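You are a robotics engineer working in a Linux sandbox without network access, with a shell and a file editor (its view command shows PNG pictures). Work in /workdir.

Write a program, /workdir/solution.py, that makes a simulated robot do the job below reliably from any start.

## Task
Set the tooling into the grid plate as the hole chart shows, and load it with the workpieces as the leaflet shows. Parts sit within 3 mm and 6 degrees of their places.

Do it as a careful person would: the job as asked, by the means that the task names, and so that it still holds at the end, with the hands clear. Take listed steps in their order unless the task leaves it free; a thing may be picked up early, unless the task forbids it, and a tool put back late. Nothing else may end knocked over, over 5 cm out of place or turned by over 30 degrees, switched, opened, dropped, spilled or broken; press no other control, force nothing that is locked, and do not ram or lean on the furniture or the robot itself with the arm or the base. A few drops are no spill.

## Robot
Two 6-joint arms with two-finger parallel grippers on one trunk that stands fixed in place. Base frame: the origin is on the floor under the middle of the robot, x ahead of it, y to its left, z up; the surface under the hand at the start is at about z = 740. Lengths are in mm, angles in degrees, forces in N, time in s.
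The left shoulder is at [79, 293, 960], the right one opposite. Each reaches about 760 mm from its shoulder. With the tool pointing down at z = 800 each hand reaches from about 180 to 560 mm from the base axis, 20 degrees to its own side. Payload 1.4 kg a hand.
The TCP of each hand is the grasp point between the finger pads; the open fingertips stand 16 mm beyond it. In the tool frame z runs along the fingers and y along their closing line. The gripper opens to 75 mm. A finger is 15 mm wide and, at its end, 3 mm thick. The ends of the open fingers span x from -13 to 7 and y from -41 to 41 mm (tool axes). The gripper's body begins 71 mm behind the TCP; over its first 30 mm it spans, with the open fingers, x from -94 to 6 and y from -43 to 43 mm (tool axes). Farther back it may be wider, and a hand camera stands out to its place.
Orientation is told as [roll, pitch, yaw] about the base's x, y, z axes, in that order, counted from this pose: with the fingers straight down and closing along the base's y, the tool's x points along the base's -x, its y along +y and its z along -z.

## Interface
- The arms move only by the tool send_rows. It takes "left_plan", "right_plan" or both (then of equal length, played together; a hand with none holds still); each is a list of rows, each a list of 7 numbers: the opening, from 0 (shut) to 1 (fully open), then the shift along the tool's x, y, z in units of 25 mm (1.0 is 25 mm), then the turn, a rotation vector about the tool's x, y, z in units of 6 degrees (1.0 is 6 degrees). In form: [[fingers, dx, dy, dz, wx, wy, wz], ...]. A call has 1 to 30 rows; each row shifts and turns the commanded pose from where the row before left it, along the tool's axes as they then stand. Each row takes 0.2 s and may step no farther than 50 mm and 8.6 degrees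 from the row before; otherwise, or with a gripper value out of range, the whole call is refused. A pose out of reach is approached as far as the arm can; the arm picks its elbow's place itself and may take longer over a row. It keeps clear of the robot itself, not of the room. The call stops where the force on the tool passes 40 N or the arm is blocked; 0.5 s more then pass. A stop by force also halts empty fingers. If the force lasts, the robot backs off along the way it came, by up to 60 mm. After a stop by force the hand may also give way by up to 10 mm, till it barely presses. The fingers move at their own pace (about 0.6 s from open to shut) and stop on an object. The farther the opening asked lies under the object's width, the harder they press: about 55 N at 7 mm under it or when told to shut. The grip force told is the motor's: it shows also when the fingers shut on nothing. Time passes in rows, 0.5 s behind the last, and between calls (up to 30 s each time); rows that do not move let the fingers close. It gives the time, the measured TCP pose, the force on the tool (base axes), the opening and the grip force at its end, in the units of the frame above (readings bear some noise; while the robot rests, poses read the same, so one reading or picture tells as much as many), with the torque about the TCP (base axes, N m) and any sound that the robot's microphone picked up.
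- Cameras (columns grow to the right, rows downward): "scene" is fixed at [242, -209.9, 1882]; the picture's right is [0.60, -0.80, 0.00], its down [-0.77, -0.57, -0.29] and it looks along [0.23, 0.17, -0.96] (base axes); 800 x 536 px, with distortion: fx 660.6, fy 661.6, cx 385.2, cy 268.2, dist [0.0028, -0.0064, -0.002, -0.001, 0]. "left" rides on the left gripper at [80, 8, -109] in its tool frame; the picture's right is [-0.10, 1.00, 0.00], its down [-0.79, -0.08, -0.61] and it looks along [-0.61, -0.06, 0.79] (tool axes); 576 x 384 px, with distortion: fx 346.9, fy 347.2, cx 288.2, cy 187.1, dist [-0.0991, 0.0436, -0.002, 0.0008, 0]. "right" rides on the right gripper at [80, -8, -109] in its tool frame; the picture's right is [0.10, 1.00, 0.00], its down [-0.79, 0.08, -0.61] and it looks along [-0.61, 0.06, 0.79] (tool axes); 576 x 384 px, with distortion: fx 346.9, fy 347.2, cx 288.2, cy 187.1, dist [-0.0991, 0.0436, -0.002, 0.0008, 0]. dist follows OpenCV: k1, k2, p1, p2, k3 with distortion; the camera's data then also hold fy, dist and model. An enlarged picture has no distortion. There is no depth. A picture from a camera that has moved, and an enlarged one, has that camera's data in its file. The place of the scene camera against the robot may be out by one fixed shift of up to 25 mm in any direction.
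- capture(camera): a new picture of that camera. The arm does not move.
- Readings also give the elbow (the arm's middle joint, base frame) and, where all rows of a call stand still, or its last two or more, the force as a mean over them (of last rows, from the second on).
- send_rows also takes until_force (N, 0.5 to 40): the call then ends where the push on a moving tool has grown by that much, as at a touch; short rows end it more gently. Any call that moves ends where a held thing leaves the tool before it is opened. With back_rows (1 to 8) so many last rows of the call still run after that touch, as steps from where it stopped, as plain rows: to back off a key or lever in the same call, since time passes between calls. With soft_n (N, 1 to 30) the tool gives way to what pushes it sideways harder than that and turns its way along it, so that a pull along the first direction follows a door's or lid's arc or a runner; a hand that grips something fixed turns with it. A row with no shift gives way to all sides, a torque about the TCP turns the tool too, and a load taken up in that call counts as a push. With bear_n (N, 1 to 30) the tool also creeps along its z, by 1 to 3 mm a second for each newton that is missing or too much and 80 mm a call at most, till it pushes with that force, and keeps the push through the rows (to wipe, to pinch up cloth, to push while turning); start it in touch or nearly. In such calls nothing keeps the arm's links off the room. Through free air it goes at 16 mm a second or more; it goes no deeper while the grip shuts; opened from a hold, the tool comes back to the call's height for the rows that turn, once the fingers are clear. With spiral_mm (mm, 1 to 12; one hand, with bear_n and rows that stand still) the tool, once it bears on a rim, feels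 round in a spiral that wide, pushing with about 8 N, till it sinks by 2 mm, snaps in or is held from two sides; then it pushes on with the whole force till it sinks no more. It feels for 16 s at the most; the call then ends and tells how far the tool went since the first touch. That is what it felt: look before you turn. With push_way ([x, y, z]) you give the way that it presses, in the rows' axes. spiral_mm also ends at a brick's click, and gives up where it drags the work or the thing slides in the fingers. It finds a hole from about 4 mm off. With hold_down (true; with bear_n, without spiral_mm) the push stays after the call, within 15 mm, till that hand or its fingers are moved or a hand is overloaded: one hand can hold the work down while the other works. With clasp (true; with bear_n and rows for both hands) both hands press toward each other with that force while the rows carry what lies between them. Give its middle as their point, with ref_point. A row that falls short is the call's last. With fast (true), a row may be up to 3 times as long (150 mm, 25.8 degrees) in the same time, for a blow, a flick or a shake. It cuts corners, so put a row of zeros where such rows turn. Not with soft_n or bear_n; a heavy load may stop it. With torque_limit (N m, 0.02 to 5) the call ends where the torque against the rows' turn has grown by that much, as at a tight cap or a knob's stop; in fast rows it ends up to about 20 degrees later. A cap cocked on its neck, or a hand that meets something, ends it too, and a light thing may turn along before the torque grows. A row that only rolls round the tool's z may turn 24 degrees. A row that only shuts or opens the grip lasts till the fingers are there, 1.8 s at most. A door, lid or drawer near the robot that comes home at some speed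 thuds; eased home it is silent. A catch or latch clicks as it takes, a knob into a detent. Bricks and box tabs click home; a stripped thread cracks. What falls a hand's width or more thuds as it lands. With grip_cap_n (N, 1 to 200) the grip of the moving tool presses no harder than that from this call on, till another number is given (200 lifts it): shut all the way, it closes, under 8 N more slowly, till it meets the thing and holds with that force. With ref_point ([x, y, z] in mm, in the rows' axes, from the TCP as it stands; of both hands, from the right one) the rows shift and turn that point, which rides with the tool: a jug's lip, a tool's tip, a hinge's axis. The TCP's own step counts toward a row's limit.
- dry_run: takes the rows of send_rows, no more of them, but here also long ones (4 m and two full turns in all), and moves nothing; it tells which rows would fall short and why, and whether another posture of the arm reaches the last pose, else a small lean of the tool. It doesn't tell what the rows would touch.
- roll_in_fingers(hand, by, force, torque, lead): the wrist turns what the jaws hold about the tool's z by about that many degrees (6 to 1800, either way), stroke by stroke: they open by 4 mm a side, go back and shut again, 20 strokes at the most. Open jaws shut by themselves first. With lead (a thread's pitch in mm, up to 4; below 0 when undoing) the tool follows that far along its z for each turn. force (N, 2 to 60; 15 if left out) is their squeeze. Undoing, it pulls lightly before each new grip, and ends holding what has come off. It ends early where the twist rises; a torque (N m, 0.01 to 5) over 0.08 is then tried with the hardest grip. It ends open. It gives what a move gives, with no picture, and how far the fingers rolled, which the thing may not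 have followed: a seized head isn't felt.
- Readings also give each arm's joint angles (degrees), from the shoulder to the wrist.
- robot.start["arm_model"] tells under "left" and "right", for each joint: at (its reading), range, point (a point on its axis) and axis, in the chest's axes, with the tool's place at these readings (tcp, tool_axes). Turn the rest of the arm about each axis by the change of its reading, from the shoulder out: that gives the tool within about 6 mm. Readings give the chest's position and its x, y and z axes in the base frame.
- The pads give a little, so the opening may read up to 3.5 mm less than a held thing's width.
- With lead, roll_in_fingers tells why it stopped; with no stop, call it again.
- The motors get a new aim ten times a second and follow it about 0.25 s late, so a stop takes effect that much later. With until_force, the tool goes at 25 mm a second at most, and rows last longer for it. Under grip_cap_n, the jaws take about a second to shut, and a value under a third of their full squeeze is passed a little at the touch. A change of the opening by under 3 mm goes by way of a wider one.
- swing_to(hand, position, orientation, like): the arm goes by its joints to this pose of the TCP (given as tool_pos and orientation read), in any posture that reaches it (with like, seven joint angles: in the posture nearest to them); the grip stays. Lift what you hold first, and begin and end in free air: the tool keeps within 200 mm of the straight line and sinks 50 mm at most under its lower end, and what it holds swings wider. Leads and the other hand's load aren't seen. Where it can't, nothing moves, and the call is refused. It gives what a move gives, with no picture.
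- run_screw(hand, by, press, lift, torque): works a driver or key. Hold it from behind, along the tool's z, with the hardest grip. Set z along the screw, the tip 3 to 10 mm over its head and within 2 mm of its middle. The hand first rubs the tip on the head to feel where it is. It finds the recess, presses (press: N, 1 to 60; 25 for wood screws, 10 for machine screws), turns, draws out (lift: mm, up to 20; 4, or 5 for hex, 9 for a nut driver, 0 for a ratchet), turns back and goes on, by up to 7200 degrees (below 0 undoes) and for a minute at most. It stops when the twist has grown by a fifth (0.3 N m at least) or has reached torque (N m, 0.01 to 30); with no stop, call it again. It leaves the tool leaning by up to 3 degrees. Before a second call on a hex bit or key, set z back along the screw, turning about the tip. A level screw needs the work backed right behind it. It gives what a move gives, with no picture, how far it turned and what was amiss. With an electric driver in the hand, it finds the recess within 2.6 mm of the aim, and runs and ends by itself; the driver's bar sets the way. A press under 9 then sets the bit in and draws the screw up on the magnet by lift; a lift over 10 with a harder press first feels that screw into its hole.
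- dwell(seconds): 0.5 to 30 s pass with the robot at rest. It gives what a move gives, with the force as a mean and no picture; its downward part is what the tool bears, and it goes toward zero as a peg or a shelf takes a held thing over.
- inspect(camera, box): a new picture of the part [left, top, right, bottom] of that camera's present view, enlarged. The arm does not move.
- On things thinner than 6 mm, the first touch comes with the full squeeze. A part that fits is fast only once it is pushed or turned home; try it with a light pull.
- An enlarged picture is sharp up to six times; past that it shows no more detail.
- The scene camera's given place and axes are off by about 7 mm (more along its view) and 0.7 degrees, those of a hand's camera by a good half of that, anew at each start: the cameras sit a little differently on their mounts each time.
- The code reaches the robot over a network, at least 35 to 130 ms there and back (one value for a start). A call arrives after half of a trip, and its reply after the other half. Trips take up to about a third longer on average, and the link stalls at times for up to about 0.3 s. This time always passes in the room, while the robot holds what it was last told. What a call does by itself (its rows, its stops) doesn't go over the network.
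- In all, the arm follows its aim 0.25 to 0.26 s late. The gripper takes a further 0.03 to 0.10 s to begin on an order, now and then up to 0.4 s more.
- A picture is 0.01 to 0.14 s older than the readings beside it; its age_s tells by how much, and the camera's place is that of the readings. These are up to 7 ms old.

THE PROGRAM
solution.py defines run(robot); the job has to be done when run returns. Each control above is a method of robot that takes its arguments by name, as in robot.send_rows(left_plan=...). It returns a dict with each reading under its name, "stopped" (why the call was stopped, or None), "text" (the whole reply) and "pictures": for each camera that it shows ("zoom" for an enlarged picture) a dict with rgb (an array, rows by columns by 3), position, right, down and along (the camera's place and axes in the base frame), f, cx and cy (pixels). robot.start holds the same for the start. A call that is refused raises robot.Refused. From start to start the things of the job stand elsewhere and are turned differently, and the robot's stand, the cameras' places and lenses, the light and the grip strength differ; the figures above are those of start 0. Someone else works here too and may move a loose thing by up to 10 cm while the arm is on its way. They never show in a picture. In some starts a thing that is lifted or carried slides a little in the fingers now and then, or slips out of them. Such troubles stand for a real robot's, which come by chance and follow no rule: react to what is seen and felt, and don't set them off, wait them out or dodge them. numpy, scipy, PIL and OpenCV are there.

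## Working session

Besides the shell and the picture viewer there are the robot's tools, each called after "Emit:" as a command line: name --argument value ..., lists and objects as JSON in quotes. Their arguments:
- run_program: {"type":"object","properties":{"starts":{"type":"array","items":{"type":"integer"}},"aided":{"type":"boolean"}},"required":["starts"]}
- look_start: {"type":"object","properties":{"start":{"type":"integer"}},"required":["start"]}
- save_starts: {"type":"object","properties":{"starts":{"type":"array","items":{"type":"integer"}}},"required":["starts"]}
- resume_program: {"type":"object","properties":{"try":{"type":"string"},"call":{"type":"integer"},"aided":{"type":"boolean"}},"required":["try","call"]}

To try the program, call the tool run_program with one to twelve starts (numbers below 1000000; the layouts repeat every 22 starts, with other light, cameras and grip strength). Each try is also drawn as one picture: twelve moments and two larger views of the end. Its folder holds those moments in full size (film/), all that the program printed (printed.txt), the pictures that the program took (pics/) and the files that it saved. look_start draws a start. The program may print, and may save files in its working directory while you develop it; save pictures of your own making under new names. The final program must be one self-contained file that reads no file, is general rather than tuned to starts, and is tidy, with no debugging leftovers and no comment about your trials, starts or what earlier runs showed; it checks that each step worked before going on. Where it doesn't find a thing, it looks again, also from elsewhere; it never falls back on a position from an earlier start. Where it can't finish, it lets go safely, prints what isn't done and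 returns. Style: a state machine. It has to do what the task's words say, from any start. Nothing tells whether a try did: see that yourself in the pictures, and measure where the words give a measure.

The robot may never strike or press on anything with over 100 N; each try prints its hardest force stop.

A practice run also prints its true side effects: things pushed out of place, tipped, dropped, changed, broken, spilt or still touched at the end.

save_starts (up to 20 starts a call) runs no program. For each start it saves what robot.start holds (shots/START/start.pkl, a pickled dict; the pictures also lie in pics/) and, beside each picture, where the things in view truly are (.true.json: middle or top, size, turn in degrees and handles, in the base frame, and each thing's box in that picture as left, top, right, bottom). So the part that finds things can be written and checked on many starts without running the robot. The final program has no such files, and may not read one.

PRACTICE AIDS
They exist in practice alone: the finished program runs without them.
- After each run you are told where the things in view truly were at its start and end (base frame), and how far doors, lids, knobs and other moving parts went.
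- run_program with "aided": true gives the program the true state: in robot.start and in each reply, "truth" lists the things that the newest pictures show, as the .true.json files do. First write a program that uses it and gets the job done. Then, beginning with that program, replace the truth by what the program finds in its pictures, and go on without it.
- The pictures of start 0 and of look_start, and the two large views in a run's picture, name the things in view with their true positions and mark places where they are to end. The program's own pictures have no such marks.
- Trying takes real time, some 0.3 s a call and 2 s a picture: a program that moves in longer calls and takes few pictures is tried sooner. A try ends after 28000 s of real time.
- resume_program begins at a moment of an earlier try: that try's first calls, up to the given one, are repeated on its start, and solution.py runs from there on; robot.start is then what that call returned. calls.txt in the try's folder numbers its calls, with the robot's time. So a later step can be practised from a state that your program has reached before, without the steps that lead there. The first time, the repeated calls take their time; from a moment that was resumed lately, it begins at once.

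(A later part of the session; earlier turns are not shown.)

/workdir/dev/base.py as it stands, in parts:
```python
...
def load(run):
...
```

```bash
cd /workdir && cat src/c_view.py src/d_fit.py
```

```text
from b_shapes import *  # dev
# --------------------------------------------------------------------- pictures

PITCH, PLATE_TOP, HOLE_RADIUS = 25.0, 22.0, 4.3
HOLES = np.array([[(row - 3) * PITCH, (4 - column) * PITCH, PLATE_TOP]
                  for row in range(7) for column in range(9)])


def reported_pose(picture):
    axes = np.array([picture["right"], picture["down"], picture["along"]]).T
    return pose(Rotation.from_matrix(axes).as_matrix(), picture["position"])


class View:
    """A picture without distortion, and the pose of the camera that took it."""

    def __init__(self, picture, camera, T):
        self.rgb = np.ascontiguousarray(picture["rgb"], np.uint8)
        self.f, self.middle = picture["f"], np.array([picture["cx"], picture["cy"]])
        self.size = np.array(self.rgb.shape[1::-1])
        self.camera, self.T = camera, T
        self.doubt, self.own_hand, self.levels = 1.0, [], [self.rgb.astype(np.float32)]

    @property
    def eye(self):
        return self.T[:3, 3]

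    def depth(self, points):
        return (points - self.eye) @ self.T[:3, 2]

    def project(self, points):
        local = (points - self.eye) @ self.T[:3, :3]
        return self.middle + self.f * local[..., :2] / np.maximum(local[..., 2:], 1.0)

    def contains(self, pixels, border=2):
        return ((pixels >= border) & (pixels <= self.size - 1 - border)).all(-1)

    def rays(self, pixels):
        flat = (pixels - self.middle) / self.f
        return flat @ self.T[:3, :2].T + self.T[:3, 2]

    def at_height(self, pixels, z):
        rays = self.rays(pixels)
        return self.eye + rays * (z - self.eye[2]) / np.minimum(rays[..., 2:], -1e-3)

    def sample(self, pixels, blur=1.0):
        """Colours at a two-dimensional array of pixels, smoothed over about blur pixels."""
        level = int(np.clip(np.log2(blur) + 0.3, 0, 4))
        while len(self.levels) <= level:
            self.levels.append(cv2.pyrDown(self.levels[-1]))
        return cv2.remap(self.levels[level], (pixels / 2 ** level).astype(np.float32), None,
                         cv2.INTER_LINEAR, borderMode=cv2.BORDER_REPLICATE)


def dark_spots(view):
    """Middles (pixels) of the dark round spots that have the size of the plate's holes."""
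    grey = cv2.GaussianBlur(view.rgb.astype(np.float32).mean(2), (0, 0), 0.7)
    light = grey / (1 + cv2.morphologyEx(grey, cv2.MORPH_CLOSE, np.ones((41, 41), np.uint8)))
    count, labels, boxes, _ = cv2.connectedComponentsWithStats((light < 0.66).astype(np.uint8))
    spots = []
    for label, (x, y, w, h, area) in enumerate(boxes):
        if area < 6 or max(w, h) > 45 or not view.contains(np.array([[x, y], [x + w, y + h]])).all():
            continue
        window = np.s_[y - 2:y + h + 2, x - 2:x + w + 2]
        near = cv2.dilate((labels[window] == label).astype(np.uint8), np.ones((3, 3), np.uint8))
        m = cv2.moments(np.clip((0.82 - light[window]) / 0.25, 0, 1) * near)
        spread = np.array([[m["mu20"], m["mu11"]], [m["mu11"], m["mu02"]]]) / m["m00"]
        middle = np.array([m["m10"], m["m01"]]) / m["m00"] + [x - 2, y - 2]
        flat = view.at_height(middle + [[0, 0], [1, 0], [0, 1]], PLATE_TOP)[:, :2]
        scale = (flat[1:] - flat[0]).T
        across = 4 * np.sqrt(np.abs(np.linalg.eigvalsh(scale @ spread @ scale.T)))
        filled = m["m00"] / (4 * np.pi * np.sqrt(abs(np.linalg.det(spread))) + 1e-9)
        if filled > 0.88 and across[0] > 5.5 and across[1] < 13:
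            spots.append(middle)
    return np.array(spots).reshape(-1, 2)


def largest_lattice(points):
    """The largest square lattice of the plate's pitch among points: {cell: index}."""
    tree, best = cKDTree(points), {}
    around = np.array(list(itertools.product((-1, 0, 1), repeat=2)))
    for seed, point in enumerate(points):
        step = points[tree.query(point, 2)[1][-1] % len(points)] - point
        if seed in best.values() or not 0.75 < norm(step) / PITCH < 1.2:
            continue
        axes = rz((heading(step) + 45) % 90 - 45)[:2, :2] * PITCH
        gaps, nearest = tree.query(point + around @ axes.T)
        cells = {tuple(c): i for c, gap, i in zip(around, gaps, nearest) if gap < 8}
        for _ in range(9):
            if len(cells) < 7:
                break
            H = cv2.findHomography(np.array(list(cells), float), points[list(cells.values())])[0]
            if H is None:
                break
            wider = np.unique((np.array(list(cells))[:, None] + around).reshape(-1, 2), axis=0)
            gaps, nearest = tree.query(cv2.perspectiveTransform(wider[None].astype(float), H)[0])
            cells = {tuple(c): i for c, gap, i in zip(wider, gaps, nearest) if gap < 1.6}
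        best = max(best, cells, key=len)
    return best


def pixel_motion(view, points, about):
    """How points move in the picture per unit of their twist about a given point."""
    local = (points - view.eye) @ view.T[:3, :3]
    shift = view.T[:3, :2].T - local[:, :2, None] / local[:, 2, None, None] * view.T[:3, 2]
    shift = shift * view.f / local[:, 2, None, None]
    return np.concatenate([shift, np.radians(np.cross((points - about)[:, None], shift))], -1)


def locate_by_lattice(view, trusted):
    """Camera pose and its covariance from the plate's holes, or None.

    Which hole is which follows from the lattice's extent or, if the view's pose is
    trusted, from that pose.
    """
    spots = dark_spots(view)
    flat = view.at_height(spots, PLATE_TOP)[:, :2]
    cells = largest_lattice(flat) if len(spots) >= 20 else {}
    if len(cells) < 20:
        return None
    index, used = np.array(list(cells)), list(cells.values())
    if (np.ptp(index, axis=0) == [6, 8]).all():
        index = index - index.min(0) - [3, 4]
    else:
        offset = (flat[used] / PITCH - index).mean(0)
        index = index + np.round(offset)
        if not trusted or abs(offset - np.round(offset)).max() > 0.3 or (abs(index) > [3, 4]).any():
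            return None
    holes = np.column_stack([index * PITCH, np.full(len(index), PLATE_TOP)])
    M = cv2.estimateAffinePartial2D(flat[used], index * PITCH, method=cv2.LMEDS)[0]
    view.T = pose(rz(heading(M[:, 0])), [*M[:, 2], 0]) @ view.T
    upward = view.T[2, :3]
    for round_ in range(10):
        miss = spots[used] - view.project(holes)
        trust = 1 / (1 + (round_ > 4) * (norm(miss) / 0.3) ** 2)
        J = -(pixel_motion(view, holes, view.eye) * trust[:, None, None]).reshape(-1, 6)
        view.T = nudged(view.T, np.linalg.lstsq(J, (miss * trust[:, None]).ravel(), rcond=None)[0])
    if np.median(norm(miss)) > 0.5 or angle_between(upward, view.T[2, :3]) > 15:
        return None
    return view.T, np.linalg.inv(J.T @ J) * 0.15 ** 2
from c_view import *  # dev
# -------------------------------------------------------------- outline fitting


def hidden_by(bodies, points, eye):
    """Which points are hidden from the eye by any of the (shape, pose) bodies."""
    hidden = np.zeros(len(points), bool)
    sight = unit(points - eye)
    for shape, T in bodies:
        offset = T[:3, 3] - eye
        near = ~hidden & (offset @ offset - (sight @ offset) ** 2 < shape.radius ** 2)
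        if near.any():
            hidden[near] = shape.crossings((points[near] - T[:3, 3]) @ T[:3, :3], -offset @ T[:3, :3])[0]
    return hidden


class Edges:
    """The picture's edges on short lines across a shape's expected outline."""

    TAPS = np.arange(-11, 12)

    def __init__(self, view, shift, shape, T, reach, others):
        points, outward, bounding = shape.outline(apply(inverse(T), view.eye))
        points, outward = apply(T, points), outward @ T[:3, :3].T
        seen = view.contains(view.project(points), 3) & ~hidden_by(others + view.own_hand, points, view.eye)
        self.view, self.count, self.share_seen = view, seen.sum(), seen.mean()
        if self.count < 8:
            return
        points, outward, bounding = points[seen], outward[seen], bounding[seen]
        self.grain = view.depth(T[:3, 3]) / view.f
        self.step = max(reach / 9, 0.7 * self.grain)
        pixels, motion = view.project(points) + shift / self.grain, pixel_motion(view, points, T[:3, 3])
        along = unit((motion[..., :3] @ np.cross(outward, points - view.eye)[..., None])[..., 0])
        self.across = np.column_stack([-along[:, 1], along[:, 0]])
        self.motion = (self.across[:, None] @ motion)[:, 0] * self.grain
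        self.pixels = pixels  # dev
        stride = self.step / self.grain
        lines = pixels[:, None] + self.across[:, None] * self.TAPS[:, None] * stride
        colours = [view.sample(lines + along[:, None] * side * stride, stride) for side in (-1, 0, 1)]
        mean = sum(colours) / 3
        rise = norm(mean[:, 2:] - mean[:, :-2])
        before, peak, after = rise[:, :-2], rise[:, 1:-1], rise[:, 2:]
        strength = np.maximum(peak - 1.2 * norm(colours[2] - colours[0])[:, 2:-2], 0)
        self.weight = ((peak >= before) & (peak > after)) * strength ** 2 / (strength ** 2 + 7.0 ** 2)
        self.weight *= 0.4 + 0.6 * peak / (peak.max(1, keepdims=True) + 1e-3)
        between = np.clip((after - before) / np.maximum(4 * peak - 2 * (before + after), 1e-3), -0.5, 0.5)
        self.offset = (self.TAPS[2:-2] + between) * self.step

    def pull(self, expected, width):
        """For each line: how far its likely edge is from expected (mm), and how sure that is."""
        miss = self.offset - expected[:, None]
        odds = self.weight * np.exp(-0.5 * (miss / (width * self.step)) ** 2)
        total = odds.sum(1)
        return (odds * miss).sum(1) / (total + 1e-9), total / (total + 0.15)


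class Fit:
    """A shape's pose, refined until its outline lies on the edges of the views.

    The pose is drawn toward the guess as the covariance spread of its twist allows.
    """

    def __init__(self, shape, guess, spread, views, others=(), reaches=(5, 2.5, 1.2)):
        self.shape, self.T, self.spread, self.support = shape, guess, spread, 0.0
        self.shifts = {view: np.zeros(2) for view in views}
        for reach in reaches:
            edges = [Edges(view, self.shifts[view], shape, self.T, reach, list(others)) for view in views]
            self.edges = [e for e in edges if e.count >= 8]
            if not self.edges:
                return
            self.refine(guess, np.linalg.inv(spread))

    def refine(self, guess, stiffness):
        size = 6 + 2 * len(self.edges)
        prior = np.diag(np.repeat([0.0] * 3 + [e.view.doubt ** -2 for e in self.edges], 2))
        prior[:6, :6] = stiffness
        wanted = np.concatenate([difference(guess, self.T)] + [-self.shifts[e.view] for e in self.edges])
        x = np.zeros(size)
        slopes = [np.zeros((e.count, size)) for e in self.edges]
        for k, (J, e) in enumerate(zip(slopes, self.edges)):
            J[:, :6], J[:, 6 + 2 * k:8 + 2 * k] = e.motion, e.across
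        for width in (5, 4, 3, 2.2, 1.6, 1.2, 1.2):
            H, g, sure = prior.copy(), prior @ (wanted - x), []
            for J, e in zip(slopes, self.edges):
                miss, e.sure = e.pull(J @ x, width)
                weight = e.sure / (width * e.step * 1.2) ** 2
                H += (J.T * weight) @ J
                g += (J.T * weight) @ miss
                sure.append(e.sure)
            x += np.linalg.solve(H, g)
        self.T, self.spread = nudged(self.T, x[:6]), np.linalg.inv(H)[:6, :6]
        self.support = np.concatenate(sure).mean()
        for e, shift in zip(self.edges, x[6:].reshape(-1, 2)):
            self.shifts[e.view] += shift


def spread_of(*sizes):
    return np.diag(np.square(np.array(sizes, float)))
```

```bash
cd /workdir && cat src/e_arm.py dev/rec.py dev/boot.py dev/e7.py dev/base.py dev/build.sh
```

```text
from c_view import *  # dev
# ------------------------------------------------------------------------- arms

FULL_OPENING, TABLE_HEIGHT = 75.0, 740.0


class Stopped(Exception):
    """A move ended before its last row."""


class Arm:
    """One arm: its readings, its commanded pose and its moves through joint space."""

    FRICTION = np.array([0.3, 1.1, -0.8, 0.7, 0.65, 0.6])

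    def __init__(self, rig, side):
        self.rig, self.side = rig, side
        self.sign = 1 if side == "left" else -1
        start = rig.robot.start
        self.origin = np.array(start["chest position"]) + [*start["arm_model"][side]["point"][0][:2], 0]
        self.q, self.slack, self.grip = None, np.zeros(6), FULL_OPENING
        self.read(start)
        self.aim = self.reading
        mount = inverse(shifted(self.reading, self.origin)) @ reported_pose(start["pictures"][side])
        self.model = Calibration(pose(p=self.origin - TABLE_HEIGHT * EZ), mount)
        self.parked = np.array([80.0 * self.sign, 0, 20, -20, 0, 0])

    def read(self, reply):
        """Take over the readings; joint angles and tool pose refine each other."""
        def value(name):
            return np.array(reply[f"{self.side}_{name}"], float)

        R = Rotation.from_euler("xyz", value("orientation"), degrees=True).as_matrix()
        q = np.delete(value("joint angles"), 2) - [0, 0, 90, 90, 90, 0]
        self.update(pose(R @ DOWN, value("tool_pos")), q * [-self.sign, 1, 1, 1, self.sign, self.sign], 1.0)
        self.opening, self.force = float(value("opening")), value("ft_force")

    def update(self, tool, q, trust):
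        self.reading = shifted(tool, -self.origin)
        weight = np.repeat([0.4, 1, trust], [3, 3, 6])
        miss = np.concatenate([difference(self.reading, forward(q)), np.zeros(6)])
        q = q + np.linalg.lstsq(np.vstack([jacobian(q), np.eye(6)]) * weight[:, None], miss * weight,
                                rcond=None)[0]
        if self.q is not None:
            self.slack = np.clip(self.slack + self.q - q, -Calibration.PLAY, Calibration.PLAY)
        self.q = q

    @property
    def tool(self):
        return self.model.tool(self.q + self.slack)

    @property
    def commanded(self):
        return backward(self.aim)

    def play(self, postures, **options):
        """Command one posture after the other, a row each."""
        rows = []
        for T in forward(np.array(postures)):
            step = inverse(self.aim) @ T
            shift, twist = step[:3, 3].round(1), turn_vector(step[:3, :3]).round(2)
            self.aim = self.aim @ pose(turn(twist), shift)
            rows.append([float(x) for x in (self.grip / FULL_OPENING, *shift / 25, *twist / 6)])
        for first in range(0, len(rows), 30):
            reply = self.rig.call("send_rows", **{f"{self.side}_plan": rows[first:first + 30]}, **options)
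            if reply["stopped"]:
                self.aim = self.reading
                raise Stopped(reply["stopped"])

    def steps(self, waypoints, speed=40.0):
        """Postures for rows that pass through the waypoints at speed mm a row."""
        postures = [self.commanded]
        for q in waypoints:
            line = np.linspace(postures[-1], q, 13)
            T = forward(line)
            move = difference(T[1:], T[:-1]) * 12
            count = max(norm(move[:, :3]).max() / speed, norm(move[:, 3:]).max() / min(8, speed / 2), 1)
            postures += list(np.linspace(postures[-1], q, int(np.ceil(count)) + 1)[1:])
        return postures[1:]

    def move(self, *waypoints, speed=40.0):
        self.play(self.steps(waypoints, speed) + [waypoints[-1]])

    def anchor(self):
        """Set the commanded pose absolutely, which ends the drift of relative rows."""
        angles = Rotation.from_matrix(self.aim[:3, :3] @ DOWN).as_euler("xyz", degrees=True).round(1)
        position = (self.aim[:3, 3] + self.origin).round(1)
        self.rig.call("swing_to", hand=self.side, position=position.tolist(), orientation=angles.tolist())
        self.aim = pose(Rotation.from_euler("xyz", angles, degrees=True).as_matrix() @ DOWN,
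                        position - self.origin)

    def set_grip(self, opening, **options):
        self.grip = float(np.clip(opening, 0, FULL_OPENING))
        self.play([self.commanded], **options)


class Rig:
    """The robot's two arms and three cameras."""

    def __init__(self, robot):
        self.robot = robot
        self.arms = {side: Arm(self, side) for side in ("left", "right")}
        self.scene_camera = shifted(reported_pose(robot.start["pictures"]["scene"]), -TABLE_HEIGHT * EZ)

    def call(self, control, **arguments):
        reply = getattr(self.robot, control)(**arguments)
        for arm in self.arms.values():
            arm.read(reply)
        return reply

    def other(self, arm):
        return self.arms["right" if arm.side == "left" else "left"]

    def move_frame(self, T):
        self.scene_camera = T @ self.scene_camera
        for arm in self.arms.values():
            arm.model = Calibration(T @ arm.model.base, arm.model.mount)

    def camera_pose(self, camera):
        arm = self.arms.get(camera)
        return arm.tool @ arm.model.mount if arm else self.scene_camera

    def look(self, camera, points=None, margin=0.0):
        """A picture of the whole view, or one enlarged to the points with a margin (mm)."""
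        whole = View(self.robot.start["pictures"][camera], camera, self.camera_pose(camera))
        middle, half = whole.size / 2, whole.size / 2
        if points is not None:
            points = np.reshape(points, (-1, 3))
            pad = (margin * whole.f / np.maximum(whole.depth(points), 30))[:, None]
            low, high = (whole.project(points) - pad).min(0), (whole.project(points) + pad).max(0)
            half = half * np.clip(((high - low) / whole.size).max(), 1 / 6, 1)
            flat = ((low + high) / 2 - whole.middle) / whole.f
            bulge = self.robot.start["pictures"][camera]["dist"][0] * min(flat @ flat, 0.7)
            middle = np.clip(whole.middle + flat * whole.f * (1 + bulge), half, whole.size - half)
        box = np.concatenate([middle - half, middle + half]).round().astype(int).tolist()
        picture = self.robot.inspect(camera=camera, box=box)["pictures"]["zoom"]
        arm = self.arms.get(camera)
        if arm:
            arm.update(reported_pose(picture) @ inverse(arm.model.given_mount), arm.q, 0.1)
        return View(picture, camera, self.camera_pose(camera))


def looking_at(arm, target, azimuth, elevation, distance, lift=12.0, roll=0.0):
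    """Tool poses whose camera sees target, lift degrees off its axis, away from the fingers."""
    R = rz(azimuth) @ ry(elevation)
    axes = R @ rx(roll) @ ry(-np.asarray(lift)) @ np.array([[0, 0, 1], [1, 0, 0], [0, 1, 0.0]])
    return pose(axes, target - R[..., 0] * np.asarray(distance)[..., None]) @ inverse(arm.model.mount)
import pickle,time,traceback
np.set_printoptions(precision=2,suppress=True,linewidth=200)
class Rec:
    def __init__(s,robot):
        global REC;REC=s
        s.r=robot;s.start=robot.start;s.Refused=robot.Refused;s.f=open('log.pkl','wb');s.n=0;s.truth=robot.start.get('truth');s.t=0;s.put('start',{},robot.start)
    def put(s,name,kw,r,dt=0):
        s.truth=r.get('truth',s.truth);s.t=r.get('time_s',s.t);s.last=r
        r=dict(r);r['pictures']={c:{k:v for k,v in p.items() if k!='rgb'} for c,p in r.get('pictures',{}).items()}
        pickle.dump((s.n,name,kw,r,dt),s.f);s.f.flush();s.n+=1
    def note(s,**kw):
        pickle.dump((s.n-1,'note',kw,{},0),s.f);s.f.flush()
    def __getattr__(s,name):
        def f(**kw):
            t=time.time();r=getattr(s.r,name)(**kw);s.put(name,kw,r,time.time()-t);return r
        return f
def boot(robot,n=14):
    rig=Rig(Rec(robot))
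    for a in rig.arms.values(): a.move(a.parked)
    for y in (0,150,-150):
        v=rig.look('scene',[[x,y+d,15] for x in(400,700) for d in(-200,200)]);T0=v.T
        f=locate_by_lattice(v,False)
        if f: break
    M=f[0]@inverse(T0);c=apply(inverse(M),[0,0,22]);c=T0[:3,3]+(c-T0[:3,3])*(22-T0[2,3])/(c[2]-T0[2,3])
    F=inverse(pose(rz(-heading(M[:3,0])),[c[0],c[1],0]));rig.move_frame(F);rig.scene_camera=f[0];REC.note(view=f[0],tag='scene')
    print('plate',c,heading(M[:3,0]),difference(f[0],F@T0),np.sqrt(np.diag(f[1])))
    for a in rig.arms.values():
        az,el,di,ro,li=grid(np.arange(-110,111,10),[35,45,55,65,75],[200,260,320,400,480],[-30,0,30],[5,14])
        done=[]
        for k in range(n):
            T=looking_at(a,np.array([0,0,22.]),az,el,di,li,ro);q=a.model.angles(T)
            _,P,_=chain(q);P=apply(a.model.base,P.reshape(-1,3)).reshape(-1,6,3)
            ok=(joint_room(q)>0)&(q[:,2]>-55)&(T[:,2,3]>90)&(T[:,0,3]<60)&(P[:,4,0]<70)&(P[:,4,2]>150)&(norm((T[:,:2,3]-a.model.base[:2,3]))>220)&(T[:,0,3]-a.model.base[0,3]>150)&(a.sign*(a.model.base[1,3]-T[:,1,3])<420)
            if len(a.model.samples)<2: ok&=(di>=320)&(li>10)&(ro==0)
            sc=np.array([1.5,1,1,1,1,.7])
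            i=np.argmax(np.where(ok,np.min([norm((q-d)*sc) for d in done],0) if done else -abs(q[:,4:]).sum(1),-1e9));done.append(q[i])
            up=lambda q:q-[0,15,0,0,0,0]
            a.move(up(a.commanded),up(q[i]),q[i],q[i]);v=rig.look(a.side,HOLES,50 if k<4 else 20);T0=v.T
            f=locate_by_lattice(v,len(a.model.samples)>=4)
            if f:
                REC.note(view=f[0],tag='cal',cov=f[1],q=a.q+a.slack,h=a.side)
                r=a.model.learn(a.q+a.slack,*f)
            else: print('no plate',q[i])
        print(a.model.errors,r)
        a.move(up(a.commanded),a.parked)
    L,R=(rig.arms[s].model.base[:3,3] for s in('left','right'))
    rig.F=pose(rz(heading(L-R)-90),[*(L+R)[:2]/2,0])@pose(p=[-60,0,-740])
    REC.note(tag='models',F=rig.F,m={s:dict(a.model.__dict__) for s,a in rig.arms.items()})
    return rig
def best_look(a,X,az,el,di,li=(12,),zmin=45):
    az,el,di,li,ro=grid(az,el,di,li,[0,-20,20])
    T=looking_at(a,X,az,el,di,li,ro);q=a.model.angles(T);C=T@a.model.mount
    ok=(joint_room(q)>0)&(T[:,2,3]>zmin+15)&(C[:,2,3]>zmin+15)&(T[:,0,3]<110)&(apply(T,[-44,0,-166])[:,0]<80)&(norm((T[:,:2,3]-a.model.base[:2,3]))>220)&(C[:,0,3]-a.model.base[0,3]>110)&(a.sign*(a.model.base[1,3]-T[:,1,3])<420)
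    if not ok.any(): return None
    return q[np.argmin(np.where(ok,np.arange(len(ok)),1e9))]
def hop(a,q,d=14): a.move(a.commanded-[0,d,0,0,0,0],q-[0,d,0,0,0,0],q)
def run(robot):
    rig=Rig(Rec(robot));rng=np.random.default_rng(int(abs(robot.start['left_tool_pos'][0])*10))
    for a in rig.arms.values(): a.move(a.parked)
    a=rig.arms['left'];B=Arm.FRICTION
    def dith(q,n,hi,lo): return [q+B*(-1)**k*A for k,A in enumerate(np.linspace(hi,lo,n))]+[q]
    def tgt(th,d,az): return pose(rz(az)@ry(-th)@DOWN,rz(-25)@[d,0,-120]+rng.normal(0,4,3))
    for rep in range(2):
     for th,d,az in((5,430,-25),(25,530,-10),(45,620,-25),(0,490,-100)):
      for S,D in(('a',1),('b',2),('c',3),('d',4)):
        T=tgt(th,d,az);q=backward(T);a.move(backward(shifted(T,[*rng.normal(0,20,2),40])));a.anchor();a.move(q)
        s=np.sign(backward(shifted(T,-EZ))-q+[1e-3,0,0,0,1e-3,1e-3]);bias=np.zeros(6)
        for it in range(4):
            if S=='a': a.play(dith(q+bias,10,1.8,.5))
            if S=='b': a.play(dith(q+bias,6,1.3,.7))
            if S=='c': a.play([q+bias-s*abs(B)*2]*2+list(np.linspace(q+bias,q+bias+s*abs(B)*.6,3))+[q+bias+s*abs(B)*.6])
            if S=='d':
                e=q-a.q;g=np.clip(e/.06,-1,1)*abs(B)
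                a.play([a.q+g*1.3,q+g*.5,q])
            e=q-a.q;REC.note(tag='settle',S=S,it=it,th=th,e=e,E=difference(forward(a.q),T));bias+=.8*e
        q0=a.q.copy();T0=forward(q0);c0=a.commanded;z0=0
        for z in(4,12):
            path=backward(shifted(T0,-EZ*np.linspace(z0,z,7)[1:,None]))-q0;sg=np.clip(path[-1]/z/.02,-1,1)*abs(B)
            if D==1: P=list(c0+path)
            if D==2: P=[c0+p+B*.9*(-1)**k for k,p in enumerate(path)]+[c0+path[-1]]
            if D==3: P=list(c0+path)
            if D==4: P=list(q0+path+sg*.7)
            a.play(P);z0=z
            REC.note(tag='desc',D=D,z=z,th=th,e=q0+path[-1]-a.q,E=difference(forward(a.q),shifted(T0,-EZ*z)))
    a.move(a.commanded-[0,15,0,0,0,0],a.parked)
    # press on the mat
    a=rig.arms['right'];P=np.array([t['centre'] for t in REC.truth])
    x,y=grid([300,330,360],np.arange(-450,-100,20));k=np.argmax(norm(np.c_[x,y][:,None]-P[:,:2]).min(1))
    T=pose(ry(-10)@DOWN,np.array([x[k],y[k],756])-a.origin);a.grip=0
    a.move(backward(shifted(T,EZ*220)));a.move(backward(shifted(T,EZ*40)));a.anchor()
    def rep(n): print(n,difference(a.reading,T),a.force,REC.last['stopped'],round(REC.t,1))
    try:
        for z in(10,0,-5,-10,-15,-20,-30,-40):
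            a.move(backward(shifted(T,EZ*z)),speed=5);rep(z)
            if norm(a.force)>22: break
    except Stopped as e: rep('stop')
    a.move(backward(shifted(T,EZ*40)));a.anchor();rep('up')
    try: a.play(a.steps([backward(shifted(T,-EZ*40))],5),until_force=8)
    except Stopped as e: rep('until')
    a.play([a.commanded]*4);rep('hold')
    a.move(backward(shifted(a.aim,EZ*40)));a.play(dith(a.commanded,10,1.8,.5));print('rel',difference(a.reading,a.aim))
    a.anchor();a.play(dith(a.commanded,10,1.8,.5));print('abs',difference(a.reading,a.aim))
import numpy as np, cv2, pickle, time
from scipy.spatial.transform import Rotation
np.set_printoptions(precision=2,suppress=True,linewidth=200)
def rot(v): return cv2.Rodrigues(np.asarray(v,float))[0]
def rvec(R): return Rotation.from_matrix(R).as_rotvec()
def pose(R,p):
    T=np.eye(4);T[:3,:3]=R;T[:3,3]=p;return T
def inv(T): return pose(T[:3,:3].T,-T[:3,:3].T@T[:3,3])
DOWN=np.diag([-1.,1,-1])
def Rz(d): return rot([0,0,np.radians(d)])
def Ry(d): return rot([0,np.radians(d),0])
def Rx(d): return rot([np.radians(d),0,0])
def toolR(yaw,tilt,roll=0): return Rz(yaw)@Ry(-tilt)@DOWN@Rz(roll)
SG={'left':1,'right':-1}
Q0=np.array([0,0,90,90,90,0.])
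LO=np.array([-148,-88,2,-88,2,-118.]);HI=np.array([173,118,175,88,178,118.])
def chain(h):
    s=SG[h]
    P=np.array([[60,300*s,-40.9],[80,300*s,0],[80,300*s,264],[325,300*s,324.05],[364.5,300*s,250],[325,300*s,214.7]])+[0,0,959.9]
    A=np.array([[0,0,-s],[0,1,0],[0,1,0],[0,1,0],[s,0,0],[0,0,s]],float)
    return P,A,pose(DOWN,[281,300*s,83.73+959.9])
def fk(h,q,full=False):
    P,A,M=chain(h);T=np.eye(4);ps=[];ax=[]
    for p,a,d in zip(P,A,np.radians(q-Q0)):
        ps.append(T[:3,:3]@p+T[:3,3]);ax.append(T[:3,:3]@a)
        R=rot(a*d);T=T@pose(R,p-R@p)
    return (T@M,np.array(ps),np.array(ax)) if full else T@M
def ik(h,T,q=None,n=40):
    q=np.array([0,20,90,60,90,0.]) if q is None else np.array(q,float)
    for i in range(n):
        C,ps,ax=fk(h,q,True)
        e=np.r_[T[:3,3]-C[:3,3],200*rvec(T[:3,:3]@C[:3,:3].T)]
        if np.linalg.norm(e)<1e-3: break
        J=np.r_[np.cross(ax,C[:3,3]-ps).T,200*ax.T]
        dq=np.degrees(np.linalg.solve(J.T@J+10*np.eye(6),J.T@e))
        q=np.clip(q+dq*min(1,20/abs(dq).max()),LO,HI)
    return q,np.linalg.norm(e)
def rdpose(r,h): return pose(Rotation.from_euler('xyz',r[h+'_orientation'],degrees=True).as_matrix()@DOWN,r[h+'_tool_pos'])
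def rdq(r,h): return np.delete(np.array(r[h+'_joint angles'],float),2)
def campose(p):
    R=np.array([p['right'],p['down'],p['along']]).T
    u,_,v=np.linalg.svd(R);return pose(u@v,p['position'])
def camK(p): return np.array([[p['f'],0,p['cx']],[0,p.get('fy',p['f']),p['cy']],[0,0,1.]]),np.array(p.get('dist',np.zeros(5)),float)
def project(p,X,T=None):
    T=inv(campose(p) if T is None else T);K,d=camK(p)
    return cv2.projectPoints(np.asarray(X,float).reshape(-1,3),rvec(T[:3,:3]),T[:3,3],K,d)[0].reshape(-1,2)
class Rec:
    def __init__(s,robot):
        s.r=robot;s.start=robot.start;s.Refused=robot.Refused;s.f=open('log.pkl','wb');s.n=0;s.put('start',{},robot.start)
    def put(s,name,kw,r,dt=0):
        r=dict(r);r['pictures']={c:{k:v for k,v in p.items() if k!='rgb'} for c,p in r.get('pictures',{}).items()}
        pickle.dump((s.n,name,kw,r,dt),s.f);s.f.flush();s.n+=1
    def note(s,**kw):
        pickle.dump((s.n,'note',kw,{},0),s.f);s.f.flush()
    def __getattr__(s,name):
        def f(**kw):
            t=time.time();r=getattr(s.r,name)(**kw);s.put(name,kw,r,time.time()-t);return r
        return f
def load(run):
    L=[];f=open(run+'/log.pkl','rb')
    while 1:
        try:L.append(pickle.load(f))
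        except Exception:break
    import glob,os
    fs=sorted((f for f in glob.glob(run+'/pics/*.png') if not os.path.basename(f).startswith('000_')),key=lambda f:int(os.path.basename(f).split('_')[0]))
    ps=[p for e in L[1:] for p in e[3].get('pictures',{}).values()]
    if len(fs)!=len(ps): print('pics',len(fs),len(ps))
    for p,f in zip(ps,fs): p['file']=f
    return L
def pic(run,e,c=None):
    n,name,kw,r,_=e
    c=c or list(r['pictures'])[0];p=dict(r['pictures'][c]);p['rgb']=cv2.imread(p['file'])[...,::-1].copy();return p
class Arm:
    def __init__(s,rb,h): s.rb=rb;s.h=h;s.r=rb.start;s.cmd=rdpose(s.r,h);s.g=1.
    @property
    def T(s): return rdpose(s.r,s.h)
    def go(s,T,step=30,turn=7,hold=0,g=None,frm=None,**kw):
        if g is not None: s.g=g
        A=s.cmd if frm is None else frm
        w=rvec(A[:3,:3].T@T[:3,:3]);d=T[:3,3]-A[:3,3]
        n=max(1,int(np.ceil(max(np.linalg.norm(d)/step,np.degrees(np.linalg.norm(w))/turn))))
        rows=[];P=A
        for i in range(1,n+1):
            N=pose(A[:3,:3]@rot(w*i/n),A[:3,3]+d*i/n);D=inv(P)@N;P=N
            rows.append([float(x) for x in [s.g,*(D[:3,3]/25),*(np.degrees(rvec(D[:3,:3]))/6)]])
        rows+=[[s.g,0,0,0,0,0,0]]*hold
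        for i in range(0,len(rows),30):
            s.r=s.rb.send_rows(**{s.h+'_plan':rows[i:i+30]},**kw)
            if s.r['stopped']: print('STOP',s.r['stopped']);break
        s.cmd=T
        return s.r
    def err(s): return np.r_[s.T[:3,3]-s.cmd[:3,3],np.degrees(rvec(s.T[:3,:3]@s.cmd[:3,:3].T))]
#!/bin/bash
# usage: build.sh file...   (concatenate, dropping '# dev' lines)
cd /workdir; for f in "$@"; do grep -v '  # dev$' $f; echo; echo; done > solution.py; python -m py_compile solution.py
```

```bash
cd /workdir && cat > dev/a7.py <<'E'
import sys;sys.path[:0]=['dev']
from base import *
N=[e[2] for s in(17,39,14) for e in load(f'runs/011_start{s}') if e[1]=='note']
rms=lambda X:np.sqrt((np.array(X)**2).mean(0))
for S in 'abcd':
  for it in range(4):
    n=[x for x in N if x['tag']=='settle' and x['S']==S and x['it']==it]
    print(S,it,len(n),'e',rms([x['e'] for x in n]),'E',rms([x['E'] for x in n])[:3],'mean',np.mean([x['E'] for x in n],0)[:3])
for D in(1,2,3,4):
  for z in(4,12):
    n=[x for x in N if x['tag']=='desc' and x['D']==D and x['z']==z]
    print(D,z,'e',rms([x['e'] for x in n]),'E',rms([x['E'] for x in n])[:3],'mean',np.mean([x['E'] for x in n],0)[:3])
E
python dev/a7.py; cat dev/ld.py
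```

```text
a 0 24 e [0.07 0.32 0.51 0.37 0.1  0.07] E [1.06 0.77 2.99] mean [-0.84  0.54 -2.63]
a 1 24 e [0.08 0.26 0.33 0.28 0.13 0.09] E [0.73 0.52 1.97] mean [-0.08 -0.02  0.17]
a 2 24 e [0.08 0.23 0.4  0.32 0.07 0.1 ] E [0.74 0.88 1.88] mean [-0.26  0.26 -0.32]
a 3 24 e [0.08 0.17 0.19 0.2  0.09 0.12] E [0.65 0.7  1.32] mean [-0.03 -0.12  0.33]
b 0 24 e [0.09 0.47 1.04 0.62 0.09 0.11] E [1.41 0.7  3.15] mean [-0.95  0.31 -2.17]
b 1 24 e [0.08 0.29 0.42 0.32 0.1  0.1 ] E [0.77 0.9  2.47] mean [-0.18  0.47 -1.19]
b 2 24 e [0.1  0.16 0.28 0.27 0.12 0.12] E [0.67 0.93 1.71] mean [-0.36  0.39 -0.64]
b 3 24 e [0.09 0.13 0.25 0.28 0.11 0.13] E [0.88 0.78 1.96] mean [ 0.47 -0.18  0.75]
c 0 24 e [0.12 0.53 0.84 0.52 0.2  0.1 ] E [1.33 1.14 2.61] mean [-0.93 -0.69  0.92]
c 1 24 e [0.06 0.23 0.32 0.26 0.15 0.14] E [0.85 0.81 1.92] mean [-0.07 -0.23  0.07]
c 2 24 e [0.06 0.26 0.5  0.27 0.2  0.18] E [1.04 0.6  1.59] mean [ 0.25 -0.1   0.39]
c 3 24 e [0.06 0.24 0.5  0.3  0.17 0.18] E [1.1  0.86 1.8 ] mean [-0.31  0.53 -0.74]
d 0 24 e [0.18 0.54 0.88 0.52 0.22 0.17] E [2.48 1.5  5.43] mean [-1.34  0.67 -1.77]
d 1 24 e [0.13 0.45 0.77 0.44 0.17 0.15] E [1.57 1.21 3.97] mean [-0.98  0.46 -2.3 ]
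d 2 24 e [0.14 0.43 0.85 0.53 0.17 0.1 ] E [1.57 1.19 4.12] mean [-0.99  0.48 -2.47]
d 3 24 e [0.12 0.38 0.75 0.45 0.14 0.12] E [1.39 1.04 3.29] mean [-0.91  0.42 -2.32]
1 4 e [0.06 0.23 0.5  0.61 0.06 0.04] E [0.54 0.5  3.52] mean [0.05 0.01 3.34]
1 12 e [0.05 0.69 0.73 0.81 0.06 0.05] E [1.79 0.96 8.82] mean [ 1.4  -0.75  8.36]
2 4 e [0.13 0.26 0.31 0.3  0.1  0.14] E [0.79 1.16 2.62] mean [ 0.13 -0.44  2.31]
2 12 e [0.12 0.55 0.36 0.31 0.13 0.14] E [1.28 1.29 5.51] mean [ 0.84 -0.74  4.74]
3 4 e [0.04 0.12 0.43 0.48 0.03 0.04] E [0.81 0.57 1.68] mean [-0.33  0.31  0.91]
3 12 e [0.05 0.17 0.54 0.55 0.03 0.04] E [1.08 0.54 2.32] mean [-0.1   0.23  1.33]
4 4 e [0.06 0.14 0.82 0.47 0.05 0.04] E [1.96 0.99 3.05] mean [-1.7   0.69 -1.96]
4 12 e [0.06 0.27 0.82 0.6  0.05 0.04] E [1.72 0.86 2.29] mean [-1.45  0.55 -0.41]
import sys;sys.path.insert(0,'/workdir/dev');sys.path.insert(0,'/workdir/src')
import base,pickle
from c_view import *
def views(run,tags=None):
    L=base.load(run);out=[];last=None
    for e in L:
        if e[1]=='inspect': last=e
        if e[1]=='note' and 'view' in e[2] and (tags is None or e[2].get('tag') in tags):
            v=View(base.pic(run,last),last[2]['camera'],shifted(e[2]['view'],(PLATE_TOP-15)*EZ*('009_' in run)));v.note=e[2];v.n=last[0];out.append(v)
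    return out
def mont(ims,cols,size=None,out='/tmp/m.png',labels=None):
    size=size or ims[0].shape[1::-1]
    ims=[cv2.resize(np.ascontiguousarray(i),size,interpolation=cv2.INTER_AREA) for i in ims]
    for k,i in enumerate(ims): cv2.putText(i,str(labels[k] if labels else k),(2,14),0,.5,(255,255,0),1)
    while len(ims)%cols: ims.append(0*ims[0])
    cv2.imwrite(out,np.vstack([np.hstack(ims[i:i+cols]) for i in range(0,len(ims),cols)])[...,::-1])
def rect(v,o,u,w,ur,wr,sc,tick=5,gam=.7):
    a=np.arange(ur[0],ur[1],1/sc);z=np.arange(wr[1],wr[0],-1/sc)
    P=np.array(o,float)+a[None,:,None]*u+z[:,None,None]*w
    px=v.project(P).astype(np.float32)
    im=cv2.remap(v.rgb,px[...,0],px[...,1],cv2.INTER_CUBIC)
    im=(255*(im/255.)**gam).astype(np.uint8);s=max(1,tick//5)
    for k in range(wr[0]//s*s,wr[1],s):
        y=int(round((wr[1]-k)*sc));cv2.line(im,(0,y),(12 if k%tick==0 else 5,y),(255,0,0),1)
        if k%tick==0: cv2.putText(im,str(k),(14,y+4),0,.4,(255,0,0),1)
    for k in range(ur[0]//s*s,ur[1],s):
        x=int(round((k-ur[0])*sc));cv2.line(im,(x,0),(x,12 if k%tick==0 else 5),(255,0,0),1)
        if k%tick==0: cv2.putText(im,str(k),(x-8,24),0,.4,(255,0,0),1)
    return im
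from d_fit import *
np.set_printoptions(precision=2,suppress=True,linewidth=200)
def shape_of(name):
    w=name.split()
    return {'vee':VEE,'support':STUD,'ring':MANDREL,'knob':NEST,'stepped':SHAFT,'blank':NAMEPLATE}.get(w[0]) or (RINGS if 'ring' in name else KNOBS)[w[0]]
def overlay(v,bodies,sc=1,gam=.7,shift=(0,0),im=None,col=(255,0,255),others=(),flip=True):
    if im is None: im=cv2.resize((255*(v.rgb/255.)**gam).astype(np.uint8),None,fx=sc,fy=sc,interpolation=cv2.INTER_CUBIC)
    for s,T in bodies:
        p,o,b=s.outline(apply(inverse(T),v.eye),1000);P=apply(T,p);h=hidden_by(list(others),P,v.eye)|(v.depth(P)<5)
        for (x,y),bb in zip((v.project(P[~h])+shift+.5)*sc-.5,b[~h]):
            if abs(x)<1e4 and abs(y)<1e4: cv2.circle(im,(int(x*8),int(y*8)),8,col if bb else (255,255,0),-1,cv2.LINE_AA,3)
    return im[::-1,::-1].copy() if flip and v.camera!='scene' else im
def show(f,sc=1):
    return [overlay(e.view,[(f.shape,f.T)],sc,shift=f.shifts[e.view]/e.grain) for e in f.edges]
```

```bash
cd /workdir
python - <<'E'
import json,glob
for f in sorted(glob.glob('shots/2/**/*.true.json',recursive=True)):
    print(f)
t=json.load(open(glob.glob('shots/2/**/*scene*.true.json',recursive=True)[0]))
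t=t if isinstance(t,list) else t.get('things',t)
for x in t: print({k:v for k,v in x.items() if k!='box'})
E
```

```text
shots/2/pics/000_left.true.json
shots/2/pics/000_right.true.json
shots/2/pics/000_scene.true.json
{'name': 'vee block', 'centre': [474.0, 247.0, 758.0], 'size': [20.0, 66.0, 36.0], 'yaw': 171.0, 'tilt': 0, 'foot_top_z': [740.0, 776.0]}
{'name': 'vee block', 'centre': [590.0, 241.0, 758.0], 'size': [20.0, 66.0, 36.0], 'yaw': -124.0, 'tilt': 0, 'foot_top_z': [740.0, 776.0]}
{'name': 'stepped shaft', 'centre': [615.0, -439.0, 764.0], 'size': [120.0, 24.0, 24.0], 'yaw': -83.0, 'tilt': 11, 'foot_top_z': [750.0, 778.0]}
{'name': 'support stud', 'centre': [372.0, -268.0, 756.0], 'size': [13.0, 13.0, 33.0], 'yaw': -135.0, 'tilt': 0, 'foot_top_z': [740.0, 773.0]}
{'name': 'support stud', 'centre': [320.0, 0.0, 756.0], 'size': [13.0, 13.0, 33.0], 'yaw': 173.0, 'tilt': 0, 'foot_top_z': [740.0, 773.0]}
{'name': 'support stud', 'centre': [527.0, 245.0, 756.0], 'size': [13.0, 13.0, 33.0], 'yaw': 164.0, 'tilt': 0, 'foot_top_z': [740.0, 773.0]}
{'name': 'support stud', 'centre': [379.0, 105.0, 756.0], 'size': [13.0, 13.0, 33.0], 'yaw': 56.0, 'tilt': 0, 'foot_top_z': [740.0, 773.0]}
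{'name': 'blank nameplate', 'centre': [555.0, -541.0, 761.0], 'size': [90.0, 40.0, 3.0], 'yaw': -83.0, 'tilt': 0, 'foot_top_z': [760.0, 763.0]}
{'name': 'ring mandrel', 'centre': [317.0, -137.0, 757.0], 'size': [30.0, 30.0, 34.0], 'yaw': -71.0, 'tilt': 0, 'foot_top_z': [740.0, 774.0]}
{'name': 'brass bearing ring', 'centre': [449.0, -589.0, 754.0], 'size': [36.0, 36.0, 14.0], 'yaw': -81.0, 'tilt': 26, 'foot_top_z': [740.0, 769.0]}
{'name': 'ring mandrel', 'centre': [643.0, -190.0, 757.0], 'size': [30.0, 30.0, 34.0], 'yaw': -168.0, 'tilt': 0, 'foot_top_z': [740.0, 774.0]}
{'name': 'black bearing ring', 'centre': [387.0, -186.0, 747.0], 'size': [36.0, 36.0, 14.0], 'yaw': -14.0, 'tilt': 0, 'foot_top_z': [740.0, 754.0]}
{'name': 'knob nest', 'centre': [487.0, -19.0, 759.0], 'size': [110.0, 38.0, 24.0], 'yaw': -92.0, 'tilt': 0, 'foot_top_z': [747.0, 771.0]}
{'name': 'green knob', 'centre': [389.0, -465.0, 750.0], 'size': [24.0, 24.0, 20.0], 'yaw': -113.0, 'tilt': 0, 'foot_top_z': [740.0, 760.0]}
{'name': 'blue knob', 'centre': [387.0, -525.0, 750.0], 'size': [24.0, 24.0, 20.0], 'yaw': -47.0, 'tilt': 0, 'foot_top_z': [740.0, 760.0]}
{'name': 'orange knob', 'centre': [642.0, -308.0, 750.0], 'size': [24.0, 24.0, 20.0], 'yaw': -78.0, 'tilt': 0, 'foot_top_z': [740.0, 760.0]}
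```

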